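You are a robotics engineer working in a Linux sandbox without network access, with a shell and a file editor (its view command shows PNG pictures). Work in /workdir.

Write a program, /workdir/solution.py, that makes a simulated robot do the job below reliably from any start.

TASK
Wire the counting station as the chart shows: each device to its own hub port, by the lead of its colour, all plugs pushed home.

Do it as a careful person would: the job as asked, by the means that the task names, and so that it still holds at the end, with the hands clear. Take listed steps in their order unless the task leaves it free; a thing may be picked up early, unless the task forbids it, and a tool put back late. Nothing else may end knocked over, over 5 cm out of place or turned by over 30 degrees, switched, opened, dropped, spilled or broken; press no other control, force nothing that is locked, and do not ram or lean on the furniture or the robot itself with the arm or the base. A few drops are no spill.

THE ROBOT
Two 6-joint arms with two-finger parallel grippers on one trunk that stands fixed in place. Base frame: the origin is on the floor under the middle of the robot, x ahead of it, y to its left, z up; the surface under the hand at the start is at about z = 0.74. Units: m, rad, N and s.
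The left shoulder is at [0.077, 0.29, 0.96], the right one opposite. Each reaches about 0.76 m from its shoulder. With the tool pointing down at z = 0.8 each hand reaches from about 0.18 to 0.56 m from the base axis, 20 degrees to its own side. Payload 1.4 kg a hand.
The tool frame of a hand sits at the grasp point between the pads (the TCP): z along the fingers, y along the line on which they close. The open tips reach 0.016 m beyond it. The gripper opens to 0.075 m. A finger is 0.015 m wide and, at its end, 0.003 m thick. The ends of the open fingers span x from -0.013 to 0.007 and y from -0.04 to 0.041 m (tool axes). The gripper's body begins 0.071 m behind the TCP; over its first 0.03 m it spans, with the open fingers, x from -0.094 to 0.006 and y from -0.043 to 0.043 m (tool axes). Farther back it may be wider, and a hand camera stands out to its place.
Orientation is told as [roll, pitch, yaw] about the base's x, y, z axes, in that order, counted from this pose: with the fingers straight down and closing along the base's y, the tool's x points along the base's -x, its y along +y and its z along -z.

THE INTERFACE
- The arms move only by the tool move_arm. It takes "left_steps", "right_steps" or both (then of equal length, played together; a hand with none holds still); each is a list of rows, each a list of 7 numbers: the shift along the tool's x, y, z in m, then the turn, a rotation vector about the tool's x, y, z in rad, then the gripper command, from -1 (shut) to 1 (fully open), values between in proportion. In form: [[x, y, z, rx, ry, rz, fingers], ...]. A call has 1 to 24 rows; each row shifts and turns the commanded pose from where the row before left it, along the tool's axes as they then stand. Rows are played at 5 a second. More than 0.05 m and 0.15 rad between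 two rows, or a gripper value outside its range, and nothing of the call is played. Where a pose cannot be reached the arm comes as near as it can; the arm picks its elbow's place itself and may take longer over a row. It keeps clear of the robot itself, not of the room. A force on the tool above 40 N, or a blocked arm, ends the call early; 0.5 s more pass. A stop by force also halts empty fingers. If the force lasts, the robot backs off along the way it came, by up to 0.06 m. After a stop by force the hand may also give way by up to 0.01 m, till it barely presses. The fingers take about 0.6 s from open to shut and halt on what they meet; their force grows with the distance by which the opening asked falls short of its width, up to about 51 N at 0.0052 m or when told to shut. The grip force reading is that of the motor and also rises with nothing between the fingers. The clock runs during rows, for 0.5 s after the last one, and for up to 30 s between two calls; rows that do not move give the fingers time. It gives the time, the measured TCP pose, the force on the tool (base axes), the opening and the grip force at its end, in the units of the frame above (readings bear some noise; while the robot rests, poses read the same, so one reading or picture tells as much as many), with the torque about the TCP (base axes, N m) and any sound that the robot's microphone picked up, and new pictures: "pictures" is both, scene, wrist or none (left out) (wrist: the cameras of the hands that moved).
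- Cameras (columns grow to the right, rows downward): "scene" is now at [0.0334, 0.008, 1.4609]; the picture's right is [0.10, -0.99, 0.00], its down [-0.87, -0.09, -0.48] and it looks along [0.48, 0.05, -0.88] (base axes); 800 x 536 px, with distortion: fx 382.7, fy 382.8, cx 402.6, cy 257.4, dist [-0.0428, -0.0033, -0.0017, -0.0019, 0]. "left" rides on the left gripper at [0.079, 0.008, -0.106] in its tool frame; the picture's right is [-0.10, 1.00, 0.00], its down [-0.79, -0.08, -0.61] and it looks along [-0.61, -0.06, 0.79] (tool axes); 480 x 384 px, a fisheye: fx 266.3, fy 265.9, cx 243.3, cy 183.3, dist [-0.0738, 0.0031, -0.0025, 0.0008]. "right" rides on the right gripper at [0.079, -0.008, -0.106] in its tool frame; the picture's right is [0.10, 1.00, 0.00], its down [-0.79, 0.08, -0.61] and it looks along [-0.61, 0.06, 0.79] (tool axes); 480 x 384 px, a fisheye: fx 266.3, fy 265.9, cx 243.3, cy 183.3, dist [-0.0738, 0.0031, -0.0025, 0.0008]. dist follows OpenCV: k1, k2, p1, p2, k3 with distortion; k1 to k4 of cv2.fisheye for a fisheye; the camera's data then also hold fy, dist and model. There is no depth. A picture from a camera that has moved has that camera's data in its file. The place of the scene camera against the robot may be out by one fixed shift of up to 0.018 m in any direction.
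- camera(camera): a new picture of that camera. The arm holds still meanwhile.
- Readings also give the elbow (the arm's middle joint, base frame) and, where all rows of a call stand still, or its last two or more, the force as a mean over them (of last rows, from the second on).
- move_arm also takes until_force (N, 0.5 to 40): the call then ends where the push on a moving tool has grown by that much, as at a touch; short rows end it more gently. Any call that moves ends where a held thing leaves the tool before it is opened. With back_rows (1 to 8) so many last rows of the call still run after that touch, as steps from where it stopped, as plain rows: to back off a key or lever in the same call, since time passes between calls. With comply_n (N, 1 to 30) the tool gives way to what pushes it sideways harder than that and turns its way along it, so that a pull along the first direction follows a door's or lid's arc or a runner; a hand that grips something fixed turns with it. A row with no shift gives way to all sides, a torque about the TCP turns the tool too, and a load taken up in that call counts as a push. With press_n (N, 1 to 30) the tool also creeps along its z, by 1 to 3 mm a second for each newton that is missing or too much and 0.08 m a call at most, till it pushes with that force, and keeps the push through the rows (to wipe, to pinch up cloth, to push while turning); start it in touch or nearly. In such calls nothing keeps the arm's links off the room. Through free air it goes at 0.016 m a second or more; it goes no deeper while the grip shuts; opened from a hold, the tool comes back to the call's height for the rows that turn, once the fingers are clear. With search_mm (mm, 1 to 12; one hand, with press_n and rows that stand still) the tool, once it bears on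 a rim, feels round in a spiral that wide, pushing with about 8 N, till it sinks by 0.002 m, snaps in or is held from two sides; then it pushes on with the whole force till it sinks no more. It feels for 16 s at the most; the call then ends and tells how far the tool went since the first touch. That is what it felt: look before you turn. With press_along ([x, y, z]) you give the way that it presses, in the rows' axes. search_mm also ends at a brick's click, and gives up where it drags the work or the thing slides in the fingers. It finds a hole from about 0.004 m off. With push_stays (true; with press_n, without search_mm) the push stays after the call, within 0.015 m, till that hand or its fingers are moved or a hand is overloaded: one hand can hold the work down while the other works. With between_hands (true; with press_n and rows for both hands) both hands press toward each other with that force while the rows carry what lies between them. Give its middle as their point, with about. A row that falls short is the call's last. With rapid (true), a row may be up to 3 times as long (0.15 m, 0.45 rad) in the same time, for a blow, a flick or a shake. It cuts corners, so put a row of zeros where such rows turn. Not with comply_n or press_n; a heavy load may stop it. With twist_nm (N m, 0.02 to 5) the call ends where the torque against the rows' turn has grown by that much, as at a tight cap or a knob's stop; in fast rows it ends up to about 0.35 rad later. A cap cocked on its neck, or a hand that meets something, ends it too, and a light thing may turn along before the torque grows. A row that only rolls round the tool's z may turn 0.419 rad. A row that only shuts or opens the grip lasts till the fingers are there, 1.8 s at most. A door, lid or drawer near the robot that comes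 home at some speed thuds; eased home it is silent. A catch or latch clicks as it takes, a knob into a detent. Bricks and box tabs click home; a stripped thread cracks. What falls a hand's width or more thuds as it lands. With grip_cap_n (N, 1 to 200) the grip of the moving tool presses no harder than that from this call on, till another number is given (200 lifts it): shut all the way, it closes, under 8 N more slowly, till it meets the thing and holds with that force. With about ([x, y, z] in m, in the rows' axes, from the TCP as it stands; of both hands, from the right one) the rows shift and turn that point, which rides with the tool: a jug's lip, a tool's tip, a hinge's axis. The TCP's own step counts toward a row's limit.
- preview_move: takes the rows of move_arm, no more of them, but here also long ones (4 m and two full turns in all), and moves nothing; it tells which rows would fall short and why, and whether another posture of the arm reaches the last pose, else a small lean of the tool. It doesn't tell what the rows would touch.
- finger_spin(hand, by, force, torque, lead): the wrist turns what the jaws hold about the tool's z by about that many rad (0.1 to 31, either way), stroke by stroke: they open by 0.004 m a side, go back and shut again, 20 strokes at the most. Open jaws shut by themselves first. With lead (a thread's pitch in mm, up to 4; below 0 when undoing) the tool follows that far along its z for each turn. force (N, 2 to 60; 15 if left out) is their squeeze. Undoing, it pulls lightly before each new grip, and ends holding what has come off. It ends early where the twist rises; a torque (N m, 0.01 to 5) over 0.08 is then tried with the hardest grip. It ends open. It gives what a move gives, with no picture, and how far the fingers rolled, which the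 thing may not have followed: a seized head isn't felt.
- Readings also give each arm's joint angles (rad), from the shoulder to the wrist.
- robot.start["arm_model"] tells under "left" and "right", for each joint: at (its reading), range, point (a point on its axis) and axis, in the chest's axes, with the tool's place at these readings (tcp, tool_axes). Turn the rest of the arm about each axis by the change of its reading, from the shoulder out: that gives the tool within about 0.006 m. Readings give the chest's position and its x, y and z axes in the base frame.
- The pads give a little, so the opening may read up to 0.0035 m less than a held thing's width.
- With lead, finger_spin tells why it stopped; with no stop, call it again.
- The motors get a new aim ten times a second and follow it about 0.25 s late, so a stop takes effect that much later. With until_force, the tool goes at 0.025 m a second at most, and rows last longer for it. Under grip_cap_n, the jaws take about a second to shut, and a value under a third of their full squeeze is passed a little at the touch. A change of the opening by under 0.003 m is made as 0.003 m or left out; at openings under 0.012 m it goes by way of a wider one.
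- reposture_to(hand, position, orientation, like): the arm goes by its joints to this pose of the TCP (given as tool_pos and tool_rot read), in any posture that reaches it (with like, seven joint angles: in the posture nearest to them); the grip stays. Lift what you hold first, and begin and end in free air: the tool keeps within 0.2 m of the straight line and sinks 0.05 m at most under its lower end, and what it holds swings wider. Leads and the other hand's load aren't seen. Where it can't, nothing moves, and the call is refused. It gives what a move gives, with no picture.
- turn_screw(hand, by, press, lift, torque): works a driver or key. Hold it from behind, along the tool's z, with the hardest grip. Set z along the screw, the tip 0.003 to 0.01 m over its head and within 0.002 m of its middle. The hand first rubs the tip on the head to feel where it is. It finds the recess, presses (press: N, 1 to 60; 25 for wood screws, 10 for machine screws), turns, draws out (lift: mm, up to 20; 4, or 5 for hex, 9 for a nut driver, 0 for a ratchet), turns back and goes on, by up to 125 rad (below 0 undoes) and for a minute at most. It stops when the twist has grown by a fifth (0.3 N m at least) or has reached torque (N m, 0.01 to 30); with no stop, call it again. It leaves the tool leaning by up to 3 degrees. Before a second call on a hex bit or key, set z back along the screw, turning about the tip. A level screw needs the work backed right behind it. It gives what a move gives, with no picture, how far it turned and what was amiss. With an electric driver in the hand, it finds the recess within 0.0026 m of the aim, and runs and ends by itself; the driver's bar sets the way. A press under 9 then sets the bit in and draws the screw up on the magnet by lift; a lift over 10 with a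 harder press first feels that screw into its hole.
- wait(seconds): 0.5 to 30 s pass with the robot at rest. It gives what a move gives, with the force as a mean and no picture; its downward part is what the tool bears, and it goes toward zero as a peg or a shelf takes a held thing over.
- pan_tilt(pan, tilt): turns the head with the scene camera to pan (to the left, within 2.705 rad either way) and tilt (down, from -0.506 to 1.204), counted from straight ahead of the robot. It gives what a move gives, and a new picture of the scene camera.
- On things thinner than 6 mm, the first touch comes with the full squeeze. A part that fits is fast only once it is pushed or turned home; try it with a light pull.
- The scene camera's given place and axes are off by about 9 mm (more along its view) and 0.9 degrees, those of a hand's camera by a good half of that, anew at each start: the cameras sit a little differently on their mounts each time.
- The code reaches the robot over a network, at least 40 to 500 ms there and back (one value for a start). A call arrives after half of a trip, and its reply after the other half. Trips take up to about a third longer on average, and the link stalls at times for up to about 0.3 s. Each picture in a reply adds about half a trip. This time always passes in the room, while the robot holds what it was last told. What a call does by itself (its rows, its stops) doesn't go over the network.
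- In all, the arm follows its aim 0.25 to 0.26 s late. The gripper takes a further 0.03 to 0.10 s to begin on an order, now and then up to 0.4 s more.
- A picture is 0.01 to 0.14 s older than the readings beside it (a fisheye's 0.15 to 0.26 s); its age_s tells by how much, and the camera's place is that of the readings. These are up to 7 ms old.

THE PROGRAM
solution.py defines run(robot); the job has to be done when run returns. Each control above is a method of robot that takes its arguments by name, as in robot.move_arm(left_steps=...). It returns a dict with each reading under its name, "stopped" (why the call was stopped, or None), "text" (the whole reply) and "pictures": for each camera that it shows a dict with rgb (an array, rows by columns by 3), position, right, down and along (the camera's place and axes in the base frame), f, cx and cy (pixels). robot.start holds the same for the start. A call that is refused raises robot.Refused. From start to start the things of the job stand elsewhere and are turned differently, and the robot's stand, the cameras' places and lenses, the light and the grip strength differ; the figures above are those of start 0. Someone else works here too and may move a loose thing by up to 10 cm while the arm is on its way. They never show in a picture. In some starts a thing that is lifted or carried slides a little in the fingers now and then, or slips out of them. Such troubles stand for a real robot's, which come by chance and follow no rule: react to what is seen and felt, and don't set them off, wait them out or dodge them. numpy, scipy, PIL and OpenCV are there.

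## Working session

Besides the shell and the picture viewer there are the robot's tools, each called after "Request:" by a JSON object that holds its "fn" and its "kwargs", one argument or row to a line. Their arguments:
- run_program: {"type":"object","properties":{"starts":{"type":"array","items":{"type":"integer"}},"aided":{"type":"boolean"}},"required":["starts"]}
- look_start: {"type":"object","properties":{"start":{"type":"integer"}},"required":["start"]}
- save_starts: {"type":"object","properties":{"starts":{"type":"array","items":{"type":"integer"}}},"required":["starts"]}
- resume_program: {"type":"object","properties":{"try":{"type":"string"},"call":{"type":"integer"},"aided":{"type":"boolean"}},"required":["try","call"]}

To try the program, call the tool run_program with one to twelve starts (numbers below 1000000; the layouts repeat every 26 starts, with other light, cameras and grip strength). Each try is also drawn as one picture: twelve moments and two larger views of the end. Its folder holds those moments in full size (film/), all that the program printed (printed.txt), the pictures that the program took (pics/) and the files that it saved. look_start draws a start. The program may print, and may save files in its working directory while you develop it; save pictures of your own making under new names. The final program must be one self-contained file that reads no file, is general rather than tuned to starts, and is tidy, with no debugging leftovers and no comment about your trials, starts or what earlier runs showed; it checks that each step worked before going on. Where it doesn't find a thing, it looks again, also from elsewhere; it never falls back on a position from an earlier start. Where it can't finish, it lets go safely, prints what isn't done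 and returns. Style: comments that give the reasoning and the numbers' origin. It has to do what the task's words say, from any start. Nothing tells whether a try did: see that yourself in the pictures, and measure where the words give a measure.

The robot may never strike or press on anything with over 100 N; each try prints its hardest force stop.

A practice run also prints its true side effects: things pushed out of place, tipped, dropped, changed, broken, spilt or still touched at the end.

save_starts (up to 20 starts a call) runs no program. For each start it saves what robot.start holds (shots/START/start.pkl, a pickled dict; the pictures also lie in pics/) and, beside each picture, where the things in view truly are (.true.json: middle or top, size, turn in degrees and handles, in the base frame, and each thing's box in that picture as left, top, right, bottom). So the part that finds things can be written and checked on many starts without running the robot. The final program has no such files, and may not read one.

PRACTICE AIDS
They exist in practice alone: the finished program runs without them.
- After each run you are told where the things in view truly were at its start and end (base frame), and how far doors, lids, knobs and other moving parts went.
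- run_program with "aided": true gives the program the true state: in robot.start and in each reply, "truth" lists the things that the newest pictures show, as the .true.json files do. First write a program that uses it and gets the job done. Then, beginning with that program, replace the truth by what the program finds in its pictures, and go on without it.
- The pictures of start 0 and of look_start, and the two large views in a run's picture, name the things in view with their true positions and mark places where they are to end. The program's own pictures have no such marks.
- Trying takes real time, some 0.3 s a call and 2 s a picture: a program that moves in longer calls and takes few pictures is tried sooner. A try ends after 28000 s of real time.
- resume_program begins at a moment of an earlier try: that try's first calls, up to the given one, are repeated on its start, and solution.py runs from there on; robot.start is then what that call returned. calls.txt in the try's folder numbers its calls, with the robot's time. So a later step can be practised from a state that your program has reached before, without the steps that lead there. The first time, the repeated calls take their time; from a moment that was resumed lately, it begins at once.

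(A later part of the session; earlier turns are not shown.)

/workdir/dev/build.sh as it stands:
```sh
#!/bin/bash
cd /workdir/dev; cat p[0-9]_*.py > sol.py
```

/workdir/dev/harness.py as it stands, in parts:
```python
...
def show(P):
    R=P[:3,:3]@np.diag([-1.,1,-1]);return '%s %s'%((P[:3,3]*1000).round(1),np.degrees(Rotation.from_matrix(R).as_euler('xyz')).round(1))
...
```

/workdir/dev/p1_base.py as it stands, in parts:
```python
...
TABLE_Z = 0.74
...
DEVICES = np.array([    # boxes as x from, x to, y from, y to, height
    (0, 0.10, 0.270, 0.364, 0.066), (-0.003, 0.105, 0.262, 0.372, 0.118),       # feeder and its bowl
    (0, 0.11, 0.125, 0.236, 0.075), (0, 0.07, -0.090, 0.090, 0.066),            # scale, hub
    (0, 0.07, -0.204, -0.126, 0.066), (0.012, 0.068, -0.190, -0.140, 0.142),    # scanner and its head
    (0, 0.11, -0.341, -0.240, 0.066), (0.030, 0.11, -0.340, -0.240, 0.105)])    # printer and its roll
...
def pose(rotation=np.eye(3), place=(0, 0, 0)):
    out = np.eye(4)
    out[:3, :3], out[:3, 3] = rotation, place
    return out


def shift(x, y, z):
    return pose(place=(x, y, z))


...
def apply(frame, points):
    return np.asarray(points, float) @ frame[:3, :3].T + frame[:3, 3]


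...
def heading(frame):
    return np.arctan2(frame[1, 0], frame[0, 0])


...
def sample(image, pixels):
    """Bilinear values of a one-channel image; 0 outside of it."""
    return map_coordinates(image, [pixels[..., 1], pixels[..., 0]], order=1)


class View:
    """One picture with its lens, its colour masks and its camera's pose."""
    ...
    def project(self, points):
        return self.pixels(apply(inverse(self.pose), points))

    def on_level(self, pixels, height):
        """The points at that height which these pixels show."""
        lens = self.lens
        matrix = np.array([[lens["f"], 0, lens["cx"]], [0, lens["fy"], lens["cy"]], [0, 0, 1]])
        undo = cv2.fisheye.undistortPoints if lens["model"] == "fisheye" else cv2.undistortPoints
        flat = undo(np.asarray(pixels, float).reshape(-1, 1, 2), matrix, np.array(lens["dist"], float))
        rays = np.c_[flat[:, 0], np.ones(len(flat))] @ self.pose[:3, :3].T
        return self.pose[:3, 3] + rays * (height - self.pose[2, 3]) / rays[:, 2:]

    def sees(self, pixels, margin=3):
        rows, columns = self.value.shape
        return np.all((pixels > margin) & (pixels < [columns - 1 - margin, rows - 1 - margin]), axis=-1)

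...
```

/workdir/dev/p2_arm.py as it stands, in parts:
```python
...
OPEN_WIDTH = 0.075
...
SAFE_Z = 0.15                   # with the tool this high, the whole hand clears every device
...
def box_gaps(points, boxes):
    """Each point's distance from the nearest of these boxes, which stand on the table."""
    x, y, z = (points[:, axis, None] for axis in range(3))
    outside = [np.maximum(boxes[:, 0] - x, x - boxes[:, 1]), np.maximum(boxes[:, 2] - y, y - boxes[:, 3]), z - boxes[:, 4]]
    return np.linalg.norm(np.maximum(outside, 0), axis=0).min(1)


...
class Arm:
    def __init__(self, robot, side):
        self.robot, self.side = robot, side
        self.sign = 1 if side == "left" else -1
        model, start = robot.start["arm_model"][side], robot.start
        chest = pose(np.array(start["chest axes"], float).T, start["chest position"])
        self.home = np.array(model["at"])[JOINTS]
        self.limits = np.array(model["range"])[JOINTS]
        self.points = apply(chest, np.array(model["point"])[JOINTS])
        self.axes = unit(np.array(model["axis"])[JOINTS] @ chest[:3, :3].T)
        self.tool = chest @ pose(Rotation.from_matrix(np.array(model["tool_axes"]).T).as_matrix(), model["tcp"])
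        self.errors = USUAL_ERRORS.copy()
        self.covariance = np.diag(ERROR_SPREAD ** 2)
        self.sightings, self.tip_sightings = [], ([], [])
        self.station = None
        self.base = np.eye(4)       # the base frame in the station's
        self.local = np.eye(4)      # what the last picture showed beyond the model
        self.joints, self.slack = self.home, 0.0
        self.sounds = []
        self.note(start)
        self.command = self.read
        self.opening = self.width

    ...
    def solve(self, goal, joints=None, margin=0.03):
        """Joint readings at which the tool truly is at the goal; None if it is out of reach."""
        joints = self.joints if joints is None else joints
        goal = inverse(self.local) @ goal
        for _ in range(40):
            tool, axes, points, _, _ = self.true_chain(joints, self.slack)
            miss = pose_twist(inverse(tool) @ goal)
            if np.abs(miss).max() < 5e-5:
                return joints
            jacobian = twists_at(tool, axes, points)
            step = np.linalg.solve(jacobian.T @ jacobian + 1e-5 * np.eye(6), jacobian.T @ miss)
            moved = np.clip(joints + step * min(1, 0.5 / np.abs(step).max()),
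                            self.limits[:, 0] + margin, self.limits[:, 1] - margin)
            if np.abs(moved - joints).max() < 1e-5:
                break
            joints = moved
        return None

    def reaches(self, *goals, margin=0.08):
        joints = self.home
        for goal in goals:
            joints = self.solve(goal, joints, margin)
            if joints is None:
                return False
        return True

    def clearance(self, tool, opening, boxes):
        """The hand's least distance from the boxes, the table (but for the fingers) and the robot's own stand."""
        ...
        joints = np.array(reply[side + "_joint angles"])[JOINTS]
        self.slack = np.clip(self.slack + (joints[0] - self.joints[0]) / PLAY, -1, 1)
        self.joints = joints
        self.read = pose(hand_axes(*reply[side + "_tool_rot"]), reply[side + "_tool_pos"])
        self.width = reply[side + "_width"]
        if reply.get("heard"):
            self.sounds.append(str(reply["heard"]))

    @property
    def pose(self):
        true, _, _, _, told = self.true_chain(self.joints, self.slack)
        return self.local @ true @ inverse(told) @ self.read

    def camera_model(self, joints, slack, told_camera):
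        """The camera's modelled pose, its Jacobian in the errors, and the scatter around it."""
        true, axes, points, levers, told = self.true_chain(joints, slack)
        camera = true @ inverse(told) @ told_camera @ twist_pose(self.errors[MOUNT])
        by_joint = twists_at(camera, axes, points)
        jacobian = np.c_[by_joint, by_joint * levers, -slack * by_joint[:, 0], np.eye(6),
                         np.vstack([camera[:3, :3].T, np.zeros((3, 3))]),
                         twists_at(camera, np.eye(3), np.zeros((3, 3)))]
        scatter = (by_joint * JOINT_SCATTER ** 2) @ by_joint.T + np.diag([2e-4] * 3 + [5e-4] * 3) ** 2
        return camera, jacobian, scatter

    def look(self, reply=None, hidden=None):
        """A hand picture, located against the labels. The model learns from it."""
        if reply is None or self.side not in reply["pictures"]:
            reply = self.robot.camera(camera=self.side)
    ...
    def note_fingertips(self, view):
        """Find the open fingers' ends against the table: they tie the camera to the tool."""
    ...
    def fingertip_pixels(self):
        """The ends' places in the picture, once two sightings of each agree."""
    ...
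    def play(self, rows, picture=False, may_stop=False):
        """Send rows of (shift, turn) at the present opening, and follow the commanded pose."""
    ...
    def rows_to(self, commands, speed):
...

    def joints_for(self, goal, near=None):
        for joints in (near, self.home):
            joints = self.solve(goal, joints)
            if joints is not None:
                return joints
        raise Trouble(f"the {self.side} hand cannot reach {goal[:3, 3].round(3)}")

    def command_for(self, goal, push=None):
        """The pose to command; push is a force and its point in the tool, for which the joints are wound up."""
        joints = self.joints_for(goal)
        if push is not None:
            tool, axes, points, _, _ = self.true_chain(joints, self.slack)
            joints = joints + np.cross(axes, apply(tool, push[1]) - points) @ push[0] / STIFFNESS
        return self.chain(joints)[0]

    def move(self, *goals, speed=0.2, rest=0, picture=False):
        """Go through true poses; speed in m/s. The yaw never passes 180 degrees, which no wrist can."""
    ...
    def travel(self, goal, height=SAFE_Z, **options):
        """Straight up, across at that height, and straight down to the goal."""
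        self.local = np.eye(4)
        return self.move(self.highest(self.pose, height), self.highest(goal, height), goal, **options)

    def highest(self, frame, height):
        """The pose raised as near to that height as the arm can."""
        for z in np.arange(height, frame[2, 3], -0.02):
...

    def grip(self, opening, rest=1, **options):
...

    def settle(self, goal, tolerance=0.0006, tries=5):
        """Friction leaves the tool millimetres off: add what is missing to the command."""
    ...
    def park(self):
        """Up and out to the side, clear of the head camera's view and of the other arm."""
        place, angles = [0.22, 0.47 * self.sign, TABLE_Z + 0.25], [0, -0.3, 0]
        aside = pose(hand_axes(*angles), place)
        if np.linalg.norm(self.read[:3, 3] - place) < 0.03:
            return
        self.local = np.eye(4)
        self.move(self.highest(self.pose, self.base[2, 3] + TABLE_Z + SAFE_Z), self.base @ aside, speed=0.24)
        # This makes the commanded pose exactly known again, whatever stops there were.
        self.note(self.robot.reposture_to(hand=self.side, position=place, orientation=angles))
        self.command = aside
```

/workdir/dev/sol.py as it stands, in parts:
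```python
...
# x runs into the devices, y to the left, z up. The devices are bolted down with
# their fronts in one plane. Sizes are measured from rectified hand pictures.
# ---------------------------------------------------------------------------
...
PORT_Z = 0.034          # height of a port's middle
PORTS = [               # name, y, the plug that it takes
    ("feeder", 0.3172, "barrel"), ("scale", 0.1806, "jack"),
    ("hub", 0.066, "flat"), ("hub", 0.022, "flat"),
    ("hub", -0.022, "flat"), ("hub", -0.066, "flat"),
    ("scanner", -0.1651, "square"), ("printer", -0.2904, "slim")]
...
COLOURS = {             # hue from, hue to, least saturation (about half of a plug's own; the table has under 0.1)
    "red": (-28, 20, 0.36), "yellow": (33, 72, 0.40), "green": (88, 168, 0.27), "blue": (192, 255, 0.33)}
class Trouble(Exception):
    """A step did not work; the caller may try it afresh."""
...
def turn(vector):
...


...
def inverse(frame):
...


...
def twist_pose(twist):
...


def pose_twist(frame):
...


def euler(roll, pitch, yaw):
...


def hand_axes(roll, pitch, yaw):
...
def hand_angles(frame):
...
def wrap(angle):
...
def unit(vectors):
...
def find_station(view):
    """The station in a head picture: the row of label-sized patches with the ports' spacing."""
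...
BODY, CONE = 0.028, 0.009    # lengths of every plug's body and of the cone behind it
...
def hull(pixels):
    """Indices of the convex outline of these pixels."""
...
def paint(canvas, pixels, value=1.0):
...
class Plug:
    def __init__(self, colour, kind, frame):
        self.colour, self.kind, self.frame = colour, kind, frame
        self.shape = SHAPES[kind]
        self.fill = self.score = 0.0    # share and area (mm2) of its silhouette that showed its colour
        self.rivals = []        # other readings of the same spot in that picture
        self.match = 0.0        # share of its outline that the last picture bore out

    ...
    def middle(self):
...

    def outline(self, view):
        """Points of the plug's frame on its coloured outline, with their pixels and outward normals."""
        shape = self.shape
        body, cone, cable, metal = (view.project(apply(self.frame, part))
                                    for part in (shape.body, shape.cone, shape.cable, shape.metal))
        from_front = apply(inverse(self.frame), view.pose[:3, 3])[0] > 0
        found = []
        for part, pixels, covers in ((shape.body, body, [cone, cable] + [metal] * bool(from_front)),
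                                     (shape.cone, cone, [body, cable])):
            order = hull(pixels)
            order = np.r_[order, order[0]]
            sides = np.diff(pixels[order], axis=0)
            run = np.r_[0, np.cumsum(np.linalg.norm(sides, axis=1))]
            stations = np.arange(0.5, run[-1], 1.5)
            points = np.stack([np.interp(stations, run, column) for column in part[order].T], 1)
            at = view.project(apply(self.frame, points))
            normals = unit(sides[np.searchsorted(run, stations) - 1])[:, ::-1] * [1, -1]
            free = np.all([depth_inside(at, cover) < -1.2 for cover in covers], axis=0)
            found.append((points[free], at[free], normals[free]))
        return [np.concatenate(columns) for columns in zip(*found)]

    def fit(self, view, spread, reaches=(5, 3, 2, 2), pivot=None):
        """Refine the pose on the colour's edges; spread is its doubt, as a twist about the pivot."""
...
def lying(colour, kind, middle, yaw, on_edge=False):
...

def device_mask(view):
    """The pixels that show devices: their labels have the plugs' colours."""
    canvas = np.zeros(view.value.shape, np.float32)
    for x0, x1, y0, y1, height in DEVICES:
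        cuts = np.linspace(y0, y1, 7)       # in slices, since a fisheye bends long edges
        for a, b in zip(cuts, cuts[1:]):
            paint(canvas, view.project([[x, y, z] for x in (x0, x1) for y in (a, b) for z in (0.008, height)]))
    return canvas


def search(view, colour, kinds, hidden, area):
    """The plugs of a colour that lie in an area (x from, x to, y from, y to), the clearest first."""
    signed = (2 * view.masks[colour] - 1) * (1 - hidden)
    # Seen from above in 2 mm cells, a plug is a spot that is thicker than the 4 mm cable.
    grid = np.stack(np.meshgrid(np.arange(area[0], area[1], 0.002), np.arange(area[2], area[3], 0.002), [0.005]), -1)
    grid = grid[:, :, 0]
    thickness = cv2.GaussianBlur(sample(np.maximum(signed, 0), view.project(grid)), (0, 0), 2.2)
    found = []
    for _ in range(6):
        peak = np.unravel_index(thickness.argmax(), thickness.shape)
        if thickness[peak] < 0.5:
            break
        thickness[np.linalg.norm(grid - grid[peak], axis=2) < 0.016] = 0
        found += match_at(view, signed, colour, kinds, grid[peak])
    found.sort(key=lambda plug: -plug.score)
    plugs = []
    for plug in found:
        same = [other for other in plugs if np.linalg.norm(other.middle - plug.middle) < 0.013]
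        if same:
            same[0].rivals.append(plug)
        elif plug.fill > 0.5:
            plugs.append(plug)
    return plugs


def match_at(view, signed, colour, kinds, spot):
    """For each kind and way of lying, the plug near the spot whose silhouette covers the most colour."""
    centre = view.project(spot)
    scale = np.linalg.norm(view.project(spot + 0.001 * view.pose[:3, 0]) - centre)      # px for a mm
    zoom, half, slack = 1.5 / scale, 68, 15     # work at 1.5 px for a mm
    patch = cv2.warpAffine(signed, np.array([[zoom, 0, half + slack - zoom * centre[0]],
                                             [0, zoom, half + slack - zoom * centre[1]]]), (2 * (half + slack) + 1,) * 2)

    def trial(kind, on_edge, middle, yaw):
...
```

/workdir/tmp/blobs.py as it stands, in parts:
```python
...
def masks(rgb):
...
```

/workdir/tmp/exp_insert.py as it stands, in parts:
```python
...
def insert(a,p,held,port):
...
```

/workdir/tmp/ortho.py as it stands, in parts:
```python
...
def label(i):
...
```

```bash
cd /workdir/dev; python3 - <<'E'
s=open('p2_arm.py').read()
s=s.replace("self.base = np.eye(4)       # the base frame in the station's","self.base = shift(0, 0, -TABLE_Z)   # the base frame in the station's, once that is found")
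s=s.replace("self.base[2, 3] + TABLE_Z + SAFE_Z","SAFE_Z")
open('p2_arm.py','w').write(s)

s=open('p1_base.py').read()
a=s.index("    def on_level(");b=s.index("    def sees(")
s=s[:a]+'''    def rays(self, pixels):
        lens = self.lens
        matrix = np.array([[lens["f"], 0, lens["cx"]], [0, lens["fy"], lens["cy"]], [0, 0, 1]])
        undo = cv2.fisheye.undistortPoints if lens["model"] == "fisheye" else cv2.undistortPoints
        flat = undo(np.asarray(pixels, float).reshape(-1, 1, 2), matrix, np.array(lens["dist"], float))
        return np.c_[flat[:, 0], np.ones(len(flat))] @ self.pose[:3, :3].T

    def on_level(self, pixels, height):
        """The points at that height which these pixels show."""
        rays = self.rays(pixels)
        return self.pose[:3, 3] + rays * (height - self.pose[2, 3]) / rays[:, 2:]

'''+s[b:]
open('p1_base.py','w').write(s)

s=open('p3_plug.py').read()
a=s.index("def device_mask(");b=s.index("def match_at(")
s=s[:a]+'''def device_mask(view):
    """The pixels that show devices above a lying plug's height: their labels have the plugs' colours."""
    rows, columns = view.value.shape
    rays = view.rays(np.stack(np.meshgrid(np.arange(0.5, columns, 2), np.arange(0.5, rows, 2)), -1))
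    hit = np.zeros(len(rays), bool)
    for x0, x1, y0, y1, height in DEVICES:
        a, b = ((corner - view.pose[:3, 3]) / rays for corner in ([x0, y0, 0.012], [x1, y1, height]))
        hit |= np.maximum(np.minimum(a, b).max(1), 0) < np.maximum(a, b).min(1)
    return cv2.resize(hit.reshape(rows // 2, -1).astype(np.float32), (columns, rows))


def search(view, colour, kinds, hidden, area):
    """Every reading of what may be a plug of this colour in an area (x from, x to, y from, y to)."""
    # Its colour speaks for a plug, grey against it; what is hidden or shows another lead says nothing.
    signed = (view.masks[colour] + sum(view.masks.values()) - 1).clip(max=1) * (1 - hidden)
    # Seen from above in 2 mm cells, a plug is a spot that is thicker than the 4 mm cable.
    grid = np.stack(np.meshgrid(np.arange(area[0], area[1], 0.002), np.arange(area[2], area[3], 0.002), [0.005]), -1)
    grid = grid[:, :, 0]
    thickness = cv2.GaussianBlur(sample(np.maximum(signed, 0), view.project(grid)), (0, 0), 2.2)
    found = []
    for _ in range(6):
        peak = np.unravel_index(thickness.argmax(), thickness.shape)
        if thickness[peak] < 0.5:
            break
        thickness[np.linalg.norm(grid - grid[peak], axis=2) < 0.016] = 0
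        found += match_at(view, signed, colour, kinds, grid[peak])
    return [plug for plug in found if plug.fill > 0.5 and plug.match > 0.4]


def share_out(readings, kinds):
    """One plug of each kind, each in a place of its own, such that they explain the most."""
    def worth(plugs):
        plugs = [plug for plug in plugs if plug]
        if len(plugs) == 2 and np.linalg.norm(plugs[0].middle - plugs[1].middle) < 0.011:
            return -1
        return sum(plug.score for plug in plugs)

    choices = product(*[[None] + [plug for plug in readings if plug.kind == kind] for kind in kinds])
    return dict(zip(kinds, max(choices, key=worth)))


'''+s[b:]
s=s.replace("        self.rivals = []        # other readings of the same spot in that picture\n","")
s=s.replace('''    def outline(self, view):''','''    @property
    def across(self):
        """Its size between fingers that come from above."""
        return self.shape.height if self.on_edge else self.shape.width

    def silhouette(self, view, margin):
        canvas = np.zeros(view.value.shape, np.float32)
        for part in (self.shape.body, self.shape.cone, self.shape.stub):
            paint(canvas, view.project(apply(self.frame, part)))
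        return cv2.dilate(canvas, np.ones((2 * margin + 1,) * 2))

    def outline(self, view):''')
open('p3_plug.py','w').write(s)
s=open('p1_base.py').read()
if 'itertools' not in s: open('p1_base.py','w').write("from itertools import product\n\n"+s)
E
./build.sh; cd ..; cat > tmp/det.py <<'E'
import sys,pickle,time,json; sys.path.insert(0,'/workdir/dev')
from sol import *
np.set_printoptions(linewidth=200,suppress=True)
K={'red':['flat','square'],'blue':['flat','jack'],'green':['flat','barrel'],'yellow':['flat','slim']}
def desc(p): return 'None' if p is None else '%s%s(%4.0f,%4.0f,%4.0f) s%.0f f%.2f m%.2f'%(p.kind,'^' if p.on_edge else '',*(p.middle[:2]*1000),np.degrees(heading(p.frame)),p.score,p.fill,p.match)
for run in ('008_start1','008_start2','009_start3'):
    REC,k=pickle.load(open('runs/%s/rec.pkl'%run,'rb'))
    r=[r for r in REC if r['kind']=='scene'][0];v=View(r['pic']);v.pose=r['pose'];t=time.time();h=device_mask(v)
    print(run,time.time()-t)
    for c in K:
        t=time.time();P=search(v,c,K[c],h,(-0.26,0.14,-0.62,0.62))
        print('  ',c,*map(desc,share_out(P,K[c]).values()),len(P),'t %.2f'%(time.time()-t))
REC,k=pickle.load(open('runs/005_start3/rec.pkl','rb'))
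for r in REC:
    if 'name' in r:
        v=View(r['pic']);v.pose=r['pose'];c=r['name'].split()[0];x,y=r['c'][:2];h=device_mask(v)
        t=time.time();P=search(v,c,K[c],h,(x-.07,x+.07,y-.07,y+.07));print(r['name'],'%.2f'%(time.time()-t),*map(desc,share_out(P,K[c]).values()),len(P))
E
python3 tmp/det.py
```

```text
008_start1 0.08498406410217285
   red flat(-118, 108,-125) s467 f0.78 m0.97 square(-157, 136,-125) s435 f0.78 m0.94 28 t 0.78
   blue flat(-161, -53,  93) s478 f0.80 m0.83 jack(-114, -50,  93) s304 f0.77 m0.85 14 t 0.59
   green flat( -77, 436, 160) s533 f0.80 m0.94 barrel( -60, 482, 161) s374 f0.77 m0.87 13 t 0.58
   yellow flat( -91,-460,-175) s568 f0.84 m0.79 slim( -92,-412,-175) s420 f0.81 m0.77 23 t 0.77
008_start2 0.08163142204284668
   red flat(-112,  70,-125) s488 f0.82 m0.97 square(-152,  98,-124) s437 f0.77 m0.97 37 t 0.95
   blue flat(-153, -26, 119) s511 f0.87 m0.89 jack(-110,  -5, 118) s322 f0.84 m0.86 15 t 0.56
   green flat( -78, 308, 170) s515 f0.81 m0.92 barrel( -68, 356, 170) s345 f0.77 m0.86 12 t 0.68
   yellow flat(-107,-450,-143) s574 f0.87 m0.79 slim(-132,-410,-146) s468 f0.90 m0.79 38 t 1.10
009_start3 0.07413530349731445
   red flat( -45, 113, -94) s504 f0.81 m0.95 square( -93, 117, -93) s476 f0.78 m0.97 38 t 0.92
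   blue flat( -95,-114,  79) s518 f0.84 m0.89 jack( -48,-123,  77) s314 f0.81 m0.77 13 t 0.70
   green flat( -73, 398,-167) s462 f0.73 m0.95 barrel( -83, 445,-166) s327 f0.76 m0.85 11 t 0.56
   yellow flat( -26,-463,-158) s544 f0.80 m0.85 slim( -43,-420,-157) s407 f0.78 m0.74 25 t 0.90
red square plug 1.03 flat( -46, 113, -94) s553 f0.95 m0.96 square( -94, 117, -94) s542 f0.89 m0.95 31
red square plug 1.05 flat( -47, 109, -94) s520 f0.84 m0.98 square( -95, 112, -94) s421 f0.74 m0.96 33
red square plug 1.10 flat( -44, 113, -94) s532 f0.82 m0.93 square( -92, 117, -95) s491 f0.84 m0.92 35
red square plug 1.08 flat( -45, 113, -94) s462 f0.82 m0.93 square( -94, 117, -94) s529 f0.91 m0.88 22
green barrel plug 0.54 flat( -74, 396,-165) s334 f0.61 m0.73 barrel( -86, 443,-166) s298 f0.84 m0.91 9
green barrel plug 0.55 flat( -76, 390,-167) s540 f0.80 m0.96 barrel( -87, 436,-167) s315 f0.73 m0.91 6
green barrel plug 0.68 flat( -75, 398,-165) s275 f0.54 m0.91 barrel( -87, 445,-165) s152 f0.55 m0.65 5
red flat plug 1.10 flat( -46, 113, -94) s545 f0.92 m0.96 square( -93, 117, -94) s533 f0.88 m0.95 33
red flat plug 1.10 flat( -46, 113, -94) s502 f0.84 m0.96 square( -93, 117, -94) s403 f0.73 m0.91 38
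red flat plug 1.09 flat( -45, 112, -94) s543 f0.86 m0.95 square( -92, 116, -94) s446 f0.81 m0.91 45
red flat plug 1.07 flat( -45, 113, -94) s487 f0.85 m0.95 square( -94, 117, -94) s533 f0.91 m0.90 24
blue jack plug 0.81 flat( -95,-113,  80) s534 f0.88 m0.96 jack( -48,-122,  80) s343 f0.84 m0.94 11
blue jack plug 0.79 flat( -95,-114,  79) s497 f0.81 m0.96 jack( -48,-122,  80) s336 f0.81 m0.94 13
blue jack plug 0.83 flat( -96,-113,  80) s501 f0.90 m0.93 jack( -49,-123,  80) s292 f0.79 m0.95 12
blue jack plug 0.79 flat( -95,-113,  80) s447 f0.85 m0.89 jack( -49,-122,  81) s320 f0.78 m0.94 9
yellow slim plug 0.86 None slim( -42,-420,-159) s372 f0.87 m0.92 9
yellow slim plug 1.03 None slim( -41,-420,-158) s422 f0.92 m0.83 9
yellow slim plug 0.91 flat( -25,-463,-160) s552 f0.71 m0.95 slim( -43,-419,-160) s437 f0.91 m0.87 11
yellow slim plug 1.05 None slim( -42,-420,-159) s201 f0.63 m0.91 6
blue flat plug 0.54 flat( -95,-113,  80) s543 f0.90 m0.96 jack( -48,-122,  80) s320 f0.78 m0.93 7
blue flat plug 0.68 flat( -95,-114,  79) s473 f0.79 m0.97 jack( -48,-123,  80) s316 f0.79 m0.94 10
blue flat plug 0.81 flat( -96,-114,  80) s481 f0.86 m0.95 jack( -48,-122,  80) s308 f0.78 m0.92 15
blue flat plug 0.78 flat( -94,-113,  80) s454 f0.85 m0.94 jack( -49,-122,  80) s321 f0.79 m0.92 9
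```

```bash
cd /workdir/dev; cat > p4_hold.py <<'E'


# ---------------------------------------------------------------------------
# Taking a plug, carrying it and pushing it home
# ---------------------------------------------------------------------------
FINGER_ROOM = 0.013     # opening beyond a plug's width: more than the aim's error, less than a neighbour's gap
PAD_GIVE = 0.0013       # by this much the opening reads less than a held plug's width
FINGER_END = np.array([0.005, 0, 0.016])    # between the fingers' ends, in the tool's frame


def port_frame(port):
    return shift(0, PORTS[port][1], PORT_Z)


class Grasp:
    """A way to take a plug by its sides. Only a hand that leans back over the cable can plug it in."""

    def __init__(self, arm, pitch, reverse=False, roll=0.0):
        self.arm, self.pitch, self.reverse, self.roll = arm, pitch, reverse, roll

    def tool(self, plug):
        """The tool's pose, with the fingers' ends 1 mm over the level of the plug's underside."""
        axes = euler(self.roll, 0, heading(plug.frame)) @ hand_axes(0, self.pitch, np.pi * self.reverse)
        # From behind, the rear third is held, so that the fingers stay off the device when the plug is home.
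        end = apply(plug.frame, [-0.013 if self.reverse else -0.019, 0, 0])
        underside = 0 if end[2] < 0.02 else end[2] - plug.shape.height / 2
        end[2] = underside + 0.001 + abs(np.sin(self.roll)) * (plug.across + FINGER_ROOM) / 2
        return pose(axes, end - axes @ FINGER_END)

    def fits(self, plug, boxes, room=0.005):
        tool = self.tool(plug)
        return (self.arm.clearance(tool, plug.across + FINGER_ROOM, boxes) > room
                and self.arm.reaches(tool, shift(0, 0, 0.05) @ tool))


class Hold:
    """A plug that a hand closes on."""

    def __init__(self, grasp, plug):
        self.arm, self.plug, self.grasp = grasp.arm, plug, grasp
        self.held = None        # the plug's frame in the tool's

    def tool(self, frame):
        return frame @ inverse(self.held)

    def look(self, reply=None):
        """A hand picture; the held plug is kept from being taken for a part of its label."""
        def hidden(view):
            self.plug.frame = view.pose @ inverse(self.arm.mount) @ self.held
            return self.plug.silhouette(view, 5)

        view = self.arm.look(reply, hidden)
        self.plug.frame = self.arm.pose @ self.held
        return view

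    def take(self):
        """From a hover to fingers shut on the plug. Each look corrects what the last move missed."""
        arm, plug = self.arm, self.plug
        goal = self.grasp.tool(plug)
        arm.move(shift(0, 0, 0.014) @ goal, speed=0.1)
        for _ in range(4):
            arm.settle(shift(0, 0, 0.014) @ goal, 0.002, 2)
            # Aimed 2 mm too deep, the fingers' ends surely come down on the table.
            lower = shift(0, 0, -0.014 - 0.002 * (plug.middle[2] < 0.02))
            reply = arm.play(arm.rows_to([arm.shifted(lower)], 0.04) + [np.zeros(6)], picture=True)
            plug.fit(arm.look(reply), [0.002, 0.003, 0.0007, 0.01, 0.01, 0.05])
            if plug.match < 0.3:
                raise Trouble("the plug is not between the fingers")
            goal = self.grasp.tool(plug)
            miss = pose(euler(0, 0, -heading(plug.frame)))[:3, :3] @ (apply(arm.pose, FINGER_END) - apply(goal, FINGER_END))
            if abs(miss[0]) < 0.003 and abs(miss[1]) < 0.0045 and miss[2] < 0.0035:
                break
            arm.play(arm.rows_to([arm.shifted(shift(0, 0, 0.016))], 0.08))
        else:
            raise Trouble("the fingers do not come down beside the plug")
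        self.held = inverse(arm.pose) @ plug.frame
        arm.grip(0, rest=3)
        self.square_up()

    def square_up(self):
        """Closing pads centre the plug and turn its sides to theirs."""
        along = unit(self.held[:3, 0] * [1, 0, 1])
        across = 2 if self.plug.on_edge else 1
        axes = np.c_[along, along, along]
        axes[:, across] = [0, np.sign(self.held[1, across]), 0]
        axes[:, 3 - across] = np.cross(axes[:, (4 - across) % 3], axes[:, (5 - across) % 3])
        middle = apply(self.held, self.plug.shape.middle) * [1, 0, 1]
        self.held = pose(axes, middle) @ shift(*-self.plug.shape.middle)

    def carry(self, frame, height, speed=0.14):
        """Up to that height, across and down. The pause lets a hanging lead stop swinging."""
        arm, goal = self.arm, self.tool(frame)
        arm.local = np.eye(4)
        arm.move(arm.highest(arm.pose, height), arm.highest(goal, height), speed=speed, rest=3)
        self.check()
        arm.move(goal, speed=0.1)
        self.check()

    def check(self):
        if self.arm.width < 0.004:
            raise Trouble("the plug slipped out")

    def lay(self):
        """Down until the fingers' ends are on the table, and let go."""
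        arm = self.arm
        arm.move(shift(0, 0, -0.001 - apply(arm.pose, FINGER_END)[2]) @ arm.pose, speed=0.06)
        self.let_go()

    def let_go(self):
        arm = self.arm
        arm.grip(arm.width + FINGER_ROOM, rest=2)
        arm.play(arm.rows_to([arm.shifted(shift(0, 0, 0.035))], 0.06))

    def measure(self, reply=None):
        """Where the plug sits in the fingers. Its background must not be its label, which has its colour."""
        view, plug = self.look(reply), self.plug
        start = plug.frame
        plug.fit(view, [0.0015, 0.0007, 0.001, 0.02, 0.05, 0.02])
        if plug.match < 0.6:    # it has slid or tipped in the fingers
            trials = [Plug(plug.colour, plug.kind, start @ twist_pose(np.array([x, 0, z, 0, tip, 0])))
                      for x in (-0.005, 0, 0.005) for z in (-0.004, 0, 0.004) for tip in (-0.25, 0, 0.25)]
            self.plug = plug = max((trial.fit(view, [0.005, 0.0007, 0.004, 0.02, 0.2, 0.02]) for trial in trials),
                                   key=lambda trial: trial.match)
            if plug.match < 0.45:
                raise Trouble("the plug does not sit well in the fingers")
        self.held = inverse(self.arm.pose) @ plug.frame

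    def insert(self, home):
        """Bring the tip to the port by light pecks, each aimed by a picture of the last; then push home."""
        arm, length = self.arm, self.plug.shape.tip
        aim = np.zeros(3)       # what friction and sag take from a move, added to the next one

        def command(depth, force=0.0):
            goal = self.tool(shift(*(aim + [depth - length, 0, 0])) @ home)
            return arm.command_for(goal, (np.array([force, 0, 0]), apply(self.held, [length, 0, 0])))

        def tip_after(rows, **options):
            self.look(arm.play(rows + [np.zeros(6)], picture=True, **options))
            self.check()
            return apply(self.plug.frame, [length, 0, 0]) - home[:3, 3]

        def peck():
            arm.play(arm.rows_to([command(-0.012)], 0.08))
            return tip_after(arm.rows_to([command(-0.002), command(0.004, 1)], 0.015))

        tip = tip_after(arm.rows_to([command(-0.02), command(-0.007)], 0.05))
        aim[1:] -= 0.7 * tip[1:]
        for _ in range(14):
            tip = peck()
            if tip[0] > 0.002 or np.linalg.norm(tip[1:]) < 0.001:
                if tip_after(arm.rows_to([command(length, 7)], 0.04), may_stop=True)[0] > 0.002:
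                    break
            aim[1:] -= 0.6 * tip[1:]
        else:
            raise Trouble("the tip does not find the port")
        arm.sounds.clear()
        for force in (17, 23, 29):
            push = arm.rows_to([command(length, force)], 0.06)
            back = [pose_twist(inverse(twist_pose(row))) for row in push[::-1]]
            tip = tip_after(push + [np.zeros(6)] + back, may_stop=True)
            if any("snap" in sound for sound in arm.sounds):
                break
        else:
            if tip[0] < length - 0.0015:
                raise Trouble("the plug does not go home")
        arm.play(arm.rows_to([command(length)], 0.05), may_stop=True)
        self.let_go()
E
python3 - <<'E'
s=open('p2_arm.py').read()
s=s.replace('''    def joints_for(''','''    def shifted(self, step):
        """The present command moved by a shift in the station's frame."""
        return inverse(self.base) @ step @ self.base @ self.command

    def joints_for(''')
open('p2_arm.py','w').write(s)
E
cat > p5_job.py <<'E'


# ---------------------------------------------------------------------------
# The job
# ---------------------------------------------------------------------------
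TABLE_AREA = (-0.26, 0.14, -0.62, 0.62)     # where leads are looked for: all that lies before the chart
PLUG_GAP = 0.048        # a free lead springs back to a U this wide, the flat plug on the left
CALIBRATION_POSES = [   # x, y, z, pitch, yaw for the left hand: they show labels and move every joint
    (-0.13, 0.14, 0.13, -0.5, -0.2), (-0.13, 0.22, 0.07, -0.55, -0.9), (-0.07, 0.05, 0.05, -0.65, 0),
    (-0.12, 0, 0.06, -0.4, 0.8), (-0.11, 0.06, 0.11, -0.1, 0)]
SPARE_POSES = [(-0.15, y, 0.1, -0.2, 0) for y in (0.1, 0.2, 0.02, 0.3, 0.15, 0.25)]


class Lead:
    def __init__(self, colour, ports):
        self.colour = colour
        self.hub, self.device = sorted(ports, key=lambda port: PORTS[port][0] != "hub")
        self.ports = [self.hub, self.device]
        # Every cable is 0.10 to 0.13 m longer than the way between its ports.
        self.length = abs(PORTS[self.hub][1] - PORTS[self.device][1]) + 0.12
        self.long = self.length > 0.3
        self.cells = np.zeros((0, 2))   # where the head camera last saw its colour on the table
        self.wrong = []                 # readings of plugs that the fingers or a closer look disproved

    def footprint(self, plug, anchored):
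        """Points of the table that the lead covers when this plug is laid down there."""
        back = 0.07 if anchored else 0.025 + self.length / 2
        side = 0 if anchored else -PLUG_GAP if plug.kind == "flat" else PLUG_GAP
        points = [[x, y, 0] for x in np.arange(0.01, -back, -0.015) for y in np.linspace(0, side, 3)]
        return apply(pose(euler(0, 0, heading(plug.frame)), plug.frame[:3, 3]), points)[:, :2]


class Job:
    def __init__(self, robot):
        self.robot = robot
        self.arms = [Arm(robot, "left"), Arm(robot, "right")]
        self.station, self.view, self.hold = None, None, None
        self.leads, self.home = [], set()       # home: the ports that hold their plug

    # -- looking ------------------------------------------------------------
    def prepare(self):
        """Find the station, and learn each arm's errors from its labels."""
        for arm in self.arms:
            arm.opening = OPEN_WIDTH
            arm.park()
        for head in (None, (0, 1.0), (0.3, 1.0), (-0.3, 1.0), (0, 0.75)):
            reply = self.robot.pan_tilt(pan=head[0], tilt=head[1]) if head else self.robot.camera(camera="scene")
            self.view = View(reply["pictures"]["scene"])
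            self.station = find_station(self.view)
            if self.station:
                break
        else:
            raise Trouble("the station is not in sight")
        self.leads = [Lead(colour, [port for port, own in enumerate(self.station.colours) if own == colour])
                      for colour in COLOURS]
        for arm in self.arms:
            arm.station, arm.base = self.station, inverse(self.station.frame)
            for count, (x, y, z, pitch, yaw) in enumerate(CALIBRATION_POSES + SPARE_POSES):
                if count >= len(CALIBRATION_POSES) and arm.fingertip_pixels() is not None:
                    break
                arm.local = np.eye(4)
                goal = pose(hand_axes(0, pitch, yaw * arm.sign), [x, y * arm.sign, z])
                arm.note_fingertips(arm.look(arm.move(goal, picture=True)))
            arm.park()

    def survey(self):
        """A head picture with both arms out of the way."""
        for arm in self.arms:
            arm.park()
        view = View(self.robot.camera(camera="scene")["pictures"]["scene"])
        view.pose, self.view = self.view.pose, view
        free = 1 - device_mask(view)
        for lead in self.leads:
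            # A cable is two pixels wide here and pales by the blur; specks of grain are shorter than it.
            _, parts, sizes, _ = cv2.connectedComponentsWithStats((view.tints[lead.colour] * free > 0.7).astype(np.uint8))
            pixels = np.argwhere((parts > 0) & (sizes[parts, cv2.CC_STAT_AREA] > 12))[:, ::-1]
            cells = view.on_level(pixels, 0.004)[:, :2] if len(pixels) else np.zeros((0, 2))
            lead.cells = cells[np.all((cells > TABLE_AREA[::2]) & (cells < TABLE_AREA[1::2]), axis=1)]

    def loose_plugs(self, view, lead, area):
        """The lead's plugs that lie in an area of this picture, by their ports."""
        hidden = device_mask(view)
        for port in self.home & set(lead.ports):
            hidden = np.maximum(hidden, Plug(lead.colour, PORTS[port][2], port_frame(port)).silhouette(view, 2))
        ports = [port for port in lead.ports if port not in self.home]
        kinds = [PORTS[port][2] for port in ports]
        readings = [plug for plug in search(view, lead.colour, kinds, hidden, area)
                    if not any(plug.kind == other.kind and plug.on_edge == other.on_edge
                               and np.linalg.norm(plug.middle - other.middle) < 0.012 for other in lead.wrong)]
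        return dict(zip(ports, share_out(readings, kinds).values()))

    def find(self, lead, port):
        """A loose plug: by the head camera, else by the hands' cameras, which also see beside the devices."""
        plug = self.loose_plugs(self.view, lead, TABLE_AREA)[port]
        for y in sorted((0.45, 0.27, 0.09, -0.09, -0.27, -0.45), key=lambda y: abs(y - PORTS[port][1])):
            if plug:
                break
            arm = self.engage(self.arms[y < 0])
            view = arm.look(arm.travel(pose(hand_axes(0, 0, 0), [-0.09, y, SAFE_Z]), picture=True))
            plug = self.loose_plugs(view, lead, (*TABLE_AREA[:2], y - 0.17, y + 0.17))[port]
        if not plug:
            lead.wrong.clear()
            raise Trouble("the plug is not in sight")
        return plug

    def engage(self, arm):
        """One arm works at a time."""
        self.arms[arm is self.arms[0]].park()
        return arm

    # -- planning -----------------------------------------------------------
    def boxes(self, but=None):
        """What the hand has to keep clear of: the devices and the plugs in them."""
        plugs = [(-BODY - CONE, 0, PORTS[port][1] - 0.009, PORTS[port][1] + 0.009, PORT_Z + 0.006)
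                 for port in self.home if port != but]
        return np.array([*DEVICES, *plugs])

    def arms_for(self, *ys):
        return self.arms if sum(ys) > 0 else self.arms[::-1]

    def direct_grasp(self, plug, port, room=0.005):
        """A grasp with which the plug can be both taken and pushed home, or None."""
        if plug.on_edge:
            return None
        at_home = Plug(plug.colour, plug.kind, port_frame(port))
        for arm in self.arms_for(plug.middle[1], PORTS[port][1]):
            for pitch in (-0.65, -0.78, -0.5):
                grasp = Grasp(arm, pitch)
                if grasp.fits(plug, self.boxes(port), room) and grasp.fits(at_home, self.boxes(port), 0.002):
                    return grasp
        return None

    def anchor(self, lead):
        """Where the cable leaves the lead's plug that is home, if one is."""
        return next((np.array([-BODY - CONE, PORTS[port][1]]) for port in lead.ports if port in self.home), None)

    def detour(self, lead, plug, port, keep_free=None):
        """A grasp, and a free spot where the plug can be laid so that it can then be taken for plugging in."""
        anchor = self.anchor(lead)
        taken = [other.cells for other in self.leads if other is not lead] + [np.array([[1.0, 0]])]
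        taken = cKDTree(np.concatenate(taken + ([keep_free] if keep_free is not None else [])))
        spots = []
        for x, y, yaw in product((-0.07, -0.1, -0.13), np.arange(-0.45, 0.46, 0.02), np.radians(np.arange(-90, 91, 15))):
            spot = lying(plug.colour, plug.kind, (x, y), yaw)
            cover = lead.footprint(spot, anchor is not None)
            if anchor is not None and np.linalg.norm(cover[-1] - anchor) > lead.length - 0.09:
                continue
            gaps = np.minimum(taken.query(cover)[0], box_gaps(np.c_[cover, 0 * cover[:, 0]], self.boxes()))
            beyond = np.maximum(0, np.maximum(-0.22 - cover[:, 0], np.abs(cover[:, 1]) - 0.5))
            cost = (np.maximum(0, 0.035 - gaps).sum() + 0.5 * beyond.sum()
                    + 0.3 * np.linalg.norm(spot.middle - plug.middle) + 0.03 * abs(yaw))
            spots.append((cost, len(spots), spot))
        boxes = self.boxes()
        for roll in (0, 0.25, -0.25):
            grasps = [Grasp(arm, pitch, reverse, roll) for pitch in (-0.6, -0.3, 0) for reverse in (False, True)
                      for arm in self.arms_for(plug.middle[1])]
            grasps = [grasp for grasp in grasps if grasp.fits(plug, boxes)]
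            for _, _, spot in sorted(spots)[:600 if grasps else 0]:
                grasp = next((grasp for grasp in grasps if grasp.fits(spot, boxes)), None)
                # The cable may swing the plug round by some 20 degrees once it is let go.
                if grasp and all(self.direct_grasp(lying(plug.colour, plug.kind, spot.middle, heading(spot.frame) + swing), port)
                                 for swing in (-0.35, 0.35)):
                    return grasp, spot
        raise Trouble("no grasp reaches the plug")

    def berth(self, lead, port):
        """Points of the table that the lead will cover once this plug is home."""
        y = PORTS[port][1]
        if self.anchor(lead) is None:
            other = y - PLUG_GAP if port == lead.hub else y + PLUG_GAP
        else:
            other = self.anchor(lead)[1]
        return np.array(list(product(np.arange(-0.2, -0.02, 0.015), np.linspace(y, other, 12))))

    # -- acting -------------------------------------------------------------
    def fetch(self, lead, port, keep_free=None):
        """Take a loose plug. Returns the spot to lay it at, or None if it can go straight into its port."""
        plug = self.find(lead, port)
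        for _ in range(4):
            grasp, spot = self.direct_grasp(plug, port) if keep_free is None else None, None
            if not grasp:
                grasp, spot = self.detour(lead, plug, port, keep_free)
            arm = self.engage(grasp.arm)
            arm.opening = plug.across + FINGER_ROOM
            view = arm.look(arm.travel(shift(0, 0, 0.04) @ grasp.tool(plug), picture=True))
            x, y, _ = plug.middle
            seen = self.loose_plugs(view, lead, (x - 0.07, x + 0.07, y - 0.07, y + 0.07))[port]
            if not seen:
                lead.wrong.append(plug)
                raise Trouble("the plug is not where it was seen")
            same = (np.linalg.norm(seen.middle - plug.middle) < 0.015 and seen.on_edge == plug.on_edge
                    and abs(wrap(heading(seen.frame) - heading(plug.frame))) < 0.3)
            plug = seen
            if same and grasp.fits(plug, self.boxes(), 0.001):
                break
        else:
            raise Trouble("the looks at the plug do not agree")
        self.hold = Hold(grasp, plug)
        self.hold.take()
        if abs(arm.width + PAD_GIVE - plug.across) > 0.0013:
            if arm.width > 0.004:
                lead.wrong.append(plug)
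            raise Trouble(f"the fingers hold {1000 * arm.width:.1f} mm, which is not the plug")
        lead.wrong.clear()
        return spot

    def carrying_height(self, lead):
        """A free short lead hangs clear of the table at 0.3 m; an anchored one just has to pass over the rest."""
        if self.anchor(lead) is not None:
            return 0.11
        return 0.25 if lead.long else 0.3

    def lay_at(self, lead, spot):
        self.hold.carry(shift(0, 0, 0.015) @ spot.frame, self.carrying_height(lead))
        self.hold.lay()
        self.hold = None

    def connect(self, lead, port):
        """One step towards having this plug home: clear its berth, turn it the right way, or plug it in."""
        self.survey()
        berth = self.berth(lead, port)
        for other in self.leads:
            if other is not lead and not other.long and self.anchor(other) is None and len(other.cells):
                if (cKDTree(berth).query(other.cells)[0] < 0.02).sum() > 10:
                    return self.lay_at(other, self.fetch(other, other.hub, keep_free=berth))
        spot = self.fetch(lead, port)
        if spot:
            return self.lay_at(lead, spot)
        hold, home = self.hold, port_frame(port)
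        # Tipped nose down before the port, the plug is seen against the table.
        gate = shift(-0.06, 0, 0.015) @ home
        hold.carry(gate @ pose(turn([0, 0.3, 0])), self.carrying_height(lead))
        hold.measure()
        hold.insert(home)
        self.hold = None
        self.home.add(port)

    def let_go(self):
        """After trouble: set down what a hand holds, and clear the hands."""
        hold, self.hold = self.hold, None
        if hold and hold.arm.opening == 0:
            arm = hold.arm
            if arm.width > 0.004 and apply(arm.pose, FINGER_END)[2] > 0.008:
                arm.move(shift(min(0, -0.08 - arm.pose[0, 3]), 0, 0) @ arm.pose, speed=0.05)
                hold.lay()
            else:
                hold.let_go()

    def steps(self):
        """The order of the plugs, such that each cable is laid over finished ones and none is drawn from under another.

        The short leads lie on each other's side, so both hub plugs go first. The long ones lie
        beside their devices, and are carried from there over the short ones to the hub.
        """
        short = sorted((lead for lead in self.leads if not lead.long), key=lambda lead: lead.hub)
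        return ([(lead, lead.hub) for lead in short] + [(lead, lead.device) for lead in short[::-1]]
                + [(lead, port) for lead in self.leads if lead.long for port in (lead.device, lead.hub)])

    def work(self):
        for lead, port in self.steps():
            for _ in range(7):
                if port in self.home:
                    break
                try:
                    self.connect(lead, port)
                except Trouble as trouble:
                    print(f"{lead.colour} {PORTS[port][2]} plug: {trouble}")
                    self.let_go()
        self.survey()
E
cat > harness.py <<'E'
import sys,pickle,time,traceback,os
sys.path.insert(0,'/workdir/dev')
import sol
from sol import *
np.set_printoptions(linewidth=200,suppress=True)
REC=[];G=dict(verb=1,calls=0,t=0,job=None,img=0,truth=None)
def show(P): return '%s %s'%((P[:3,3]*1000).round(1),np.degrees(hand_angles(P)).round(1))
def showp(P): return '%s %s'%((P[:3,3]*1000).round(1),np.degrees(Rotation.from_matrix(P[:3,:3]).as_euler('xyz')).round(1))
def desc(p): return 'None' if p is None else '%s %s%s(%4.0f,%4.0f,%4.0f) s%.0f f%.2f m%.2f'%(p.colour,p.kind,'^' if p.on_edge else '',*(p.middle[:2]*1000),np.degrees(heading(p.frame)),p.score,p.fill,p.match)
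def say(*a): print('%4d %5.0f'%(G['calls'],G['t']),*a,flush=True)
class Spy:
    def __init__(s,r): s.r=r;s.start=r.start;s.Refused=r.Refused
    def __getattr__(s,k):
        f=getattr(s.r,k)
        def g(**kw):
            r=f(**kw);G['calls']+=1;G['t']=r.get('t',G['t'])
            if r.get('stopped') or r.get('heard') or 'out of reach' in r['text']: say('   !',k,r.get('stopped'),r.get('heard'),[l for l in r['text'].split('\n') if ': ' not in l or l.split(': ')[0] not in r])
            if 'truth' in r and r['truth']: G['truth']=r['truth']
            return r
        return g
def wrapm(cls,name,after=None,before=None):
    f=getattr(cls,name)
    def g(self,*a,**k):
        if before: before(self,*a,**k)
        r=f(self,*a,**k)
        if after: after(self,r,*a,**k)
        return r
    setattr(cls,name,g)
def overlay(view,plugs,name,centre=None,Z=4,W=130,H=110,pts=None):
    u=view.project(plugs[0].middle if centre is None else centre)
    x0,y0=int(u[0]-W/2),int(u[1]-H/2)
    im=cv2.getRectSubPix(view.lens['rgb'],(W,H),(float(np.clip(x0+(W-1)/2,0,479)),float(np.clip(y0+(H-1)/2,0,383))))
    im=cv2.resize(im[:,:,::-1],None,fx=Z,fy=Z,interpolation=cv2.INTER_CUBIC)
    f=lambda px:((px-[x0,y0]+0.5)*Z-0.5)
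    for p in plugs:
        for q in f(p.outline(view)[1]): cv2.circle(im,tuple(np.round(q).astype(int)),1,(255,255,255),-1)
        m=view.project(apply(p.frame,p.shape.metal));cv2.polylines(im,[np.round(f(m[hull(m)])).astype(np.int32)],True,(255,0,255),1)
    if pts is not None:
        for q in f(view.project(pts)): cv2.circle(im,tuple(np.round(q).astype(int)),2,(0,255,255),-1)
    im=np.ascontiguousarray(im[::-1,::-1]) if view.lens['model']=='fisheye' else im
    cv2.putText(im,'%d c%d %s'%(G['img'],G['calls'],name),(5,18),0,0.6,(0,255,255),2)
    cv2.imwrite('ov_%03d.jpg'%G['img'],im);G['img']+=1
def topview(view,name):
    y,x=np.meshgrid(np.arange(0.58,-0.6,-0.0015),np.arange(0.14,-0.27,-0.0015))
    u=view.project(np.stack([x,y,0*x+0.004],-1)).astype(np.float32)
    im=cv2.remap(view.lens['rgb'],u[...,0],u[...,1],cv2.INTER_CUBIC)[:,:,::-1].copy()
    cv2.putText(im,name,(5,18),0,0.6,(0,255,255),2)
    return im
def a_look(arm,v,*a,**k):
    G['view']=v
    REC.append(dict(kind='look',call=G['calls'],side=arm.side,lens={k:x for k,x in v.lens.items() if k!='rgb'},pose=v.pose.copy(),tool=arm.pose,mount=arm.mount,marks=v.marks,joints=arm.joints,read=arm.read,command=arm.command))
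wrapm(Arm,'look',a_look)
def a_play(arm,r,*a,**k):
    G['F']=arm.base[:3,:3]@r[arm.side+'_force']
    if G['verb']>1: say('     ',arm.side[0],show(arm.pose),'lag',((arm.read[:3,3]-arm.command[:3,3])*1000).round(1),'F',G['F'].round(1),'w',arm.width)
wrapm(Arm,'play',a_play)
def checkpoint(job):
    r=job.robot;job.robot=None
    for a in job.arms: a.robot=None
    pickle.dump((job,G['calls']),open('cp_%03d.pkl'%G['calls'],'wb'))
    job.robot=r
    for a in job.arms: a.robot=r
def slim(v):
    v.rgb=v.value=v.tints=v.masks=None
def a_survey(job,r):
    say('SURVEY home',sorted(job.home))
    cv2.imwrite('top_%03d.jpg'%G['calls'],topview(job.view,'call %d'%G['calls']))
    keep=job.view;import copy;job.view=copy.copy(keep);slim(job.view)
    for a in job.arms: slim(a.eye)
    checkpoint(job);job.view=keep
wrapm(Job,'survey',a_survey)
wrapm(Job,'loose_plugs',lambda j,r,v,*a:(say('  sees',v.lens['model'][:4],*map(desc,r.values())),[overlay(v,[p for p in r.values() if p],'hover',Z=2,W=260,H=220) for _ in [0] if v.lens['model']=='fisheye' and any(r.values())]))
wrapm(Job,'detour',lambda j,r,*a,**k:say('  detour',r[0].arm.side,'pitch',r[0].pitch,'rev',r[0].reverse,'roll',r[0].roll,'->',desc(r[1])))
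wrapm(Hold,'take',lambda h,r:(say('  took',h.arm.side,'pitch',h.grasp.pitch,desc(h.plug),'w %.1f'%(h.arm.width*1000),'held',showp(h.held),'end in plug',(apply(inverse(h.held),FINGER_END)*1000).round(1)),overlay(G['view'],[h.plug],'take')))
wrapm(Hold,'measure',lambda h,r,*a:(say('  measured',showp(h.held),'m%.2f'%h.plug.match,'end in plug',(apply(inverse(h.held),FINGER_END)*1000).round(1)),overlay(G['view'],[h.plug],'measure')))
def a_hlook(h,v,*a):
    tip=apply(h.plug.frame,[h.plug.shape.tip,0,0]);port=min(range(8),key=lambda i:abs(PORTS[i][1]-tip[1]))
    if tip[0]>-0.02:
        e=tip-port_frame(port)[:3,3]
        say('    tip',h.plug.kind,(e*1000).round(1),'rpy',np.degrees(Rotation.from_matrix(h.plug.frame[:3,:3]).as_euler('xyz')).round(1),'F',G['F'].round(1),'marks',v.marks)
        if G['verb']>0: overlay(v,[h.plug],'tip',pts=apply(port_frame(port),[[0,0,0]]))
wrapm(Hold,'look',a_hlook)
def a_prep(job,r):
    for a in job.arms: say('cal',a.side,len(a.sightings),a.fingertip_pixels() is not None,np.degrees(a.errors[:6]).round(1))
    say('station',showp(job.station.frame))
wrapm(Job,'prepare',a_prep)
def start(robot,cp=None):
    spy=Spy(robot)
    if cp:
        job,G['calls']=pickle.load(open(cp,'rb'));job.robot=spy
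        for a in job.arms: a.robot=spy
    else:
        job=Job(spy);job.prepare()
    G['job']=job
    return job
def finish():
    pickle.dump(REC,open('rec.pkl','wb'))
    say('END home',sorted(G['job'].home) if G['job'] else None,'cpu %.0f'%time.process_time())
E
./build.sh; cat > ../solution.py <<'E'
import sys; sys.path.insert(0,'/workdir/dev')
from harness import *
def run(robot):
    try:
        job=start(robot)
        job.work()
    finally:
        finish()
E
cat > ../tmp/tops.py <<'E'
import sys,glob,cv2,numpy as np
d=sys.argv[1];a=int(sys.argv[2]) if len(sys.argv)>2 else 0;b=int(sys.argv[3]) if len(sys.argv)>3 else a+12
F=sorted(glob.glob('/workdir/runs/%s*/top_*.jpg'%d))[a:b]
T=[cv2.imread(f) for f in F]
while len(T)%2: T.append(T[0]*0)
cv2.imwrite('/workdir/tmp/a.png',np.vstack([np.hstack(T[i:i+2]) for i in range(0,len(T),2)]))
E
cd ..; python3 -c "import solution"
```

```text
(no output)
```

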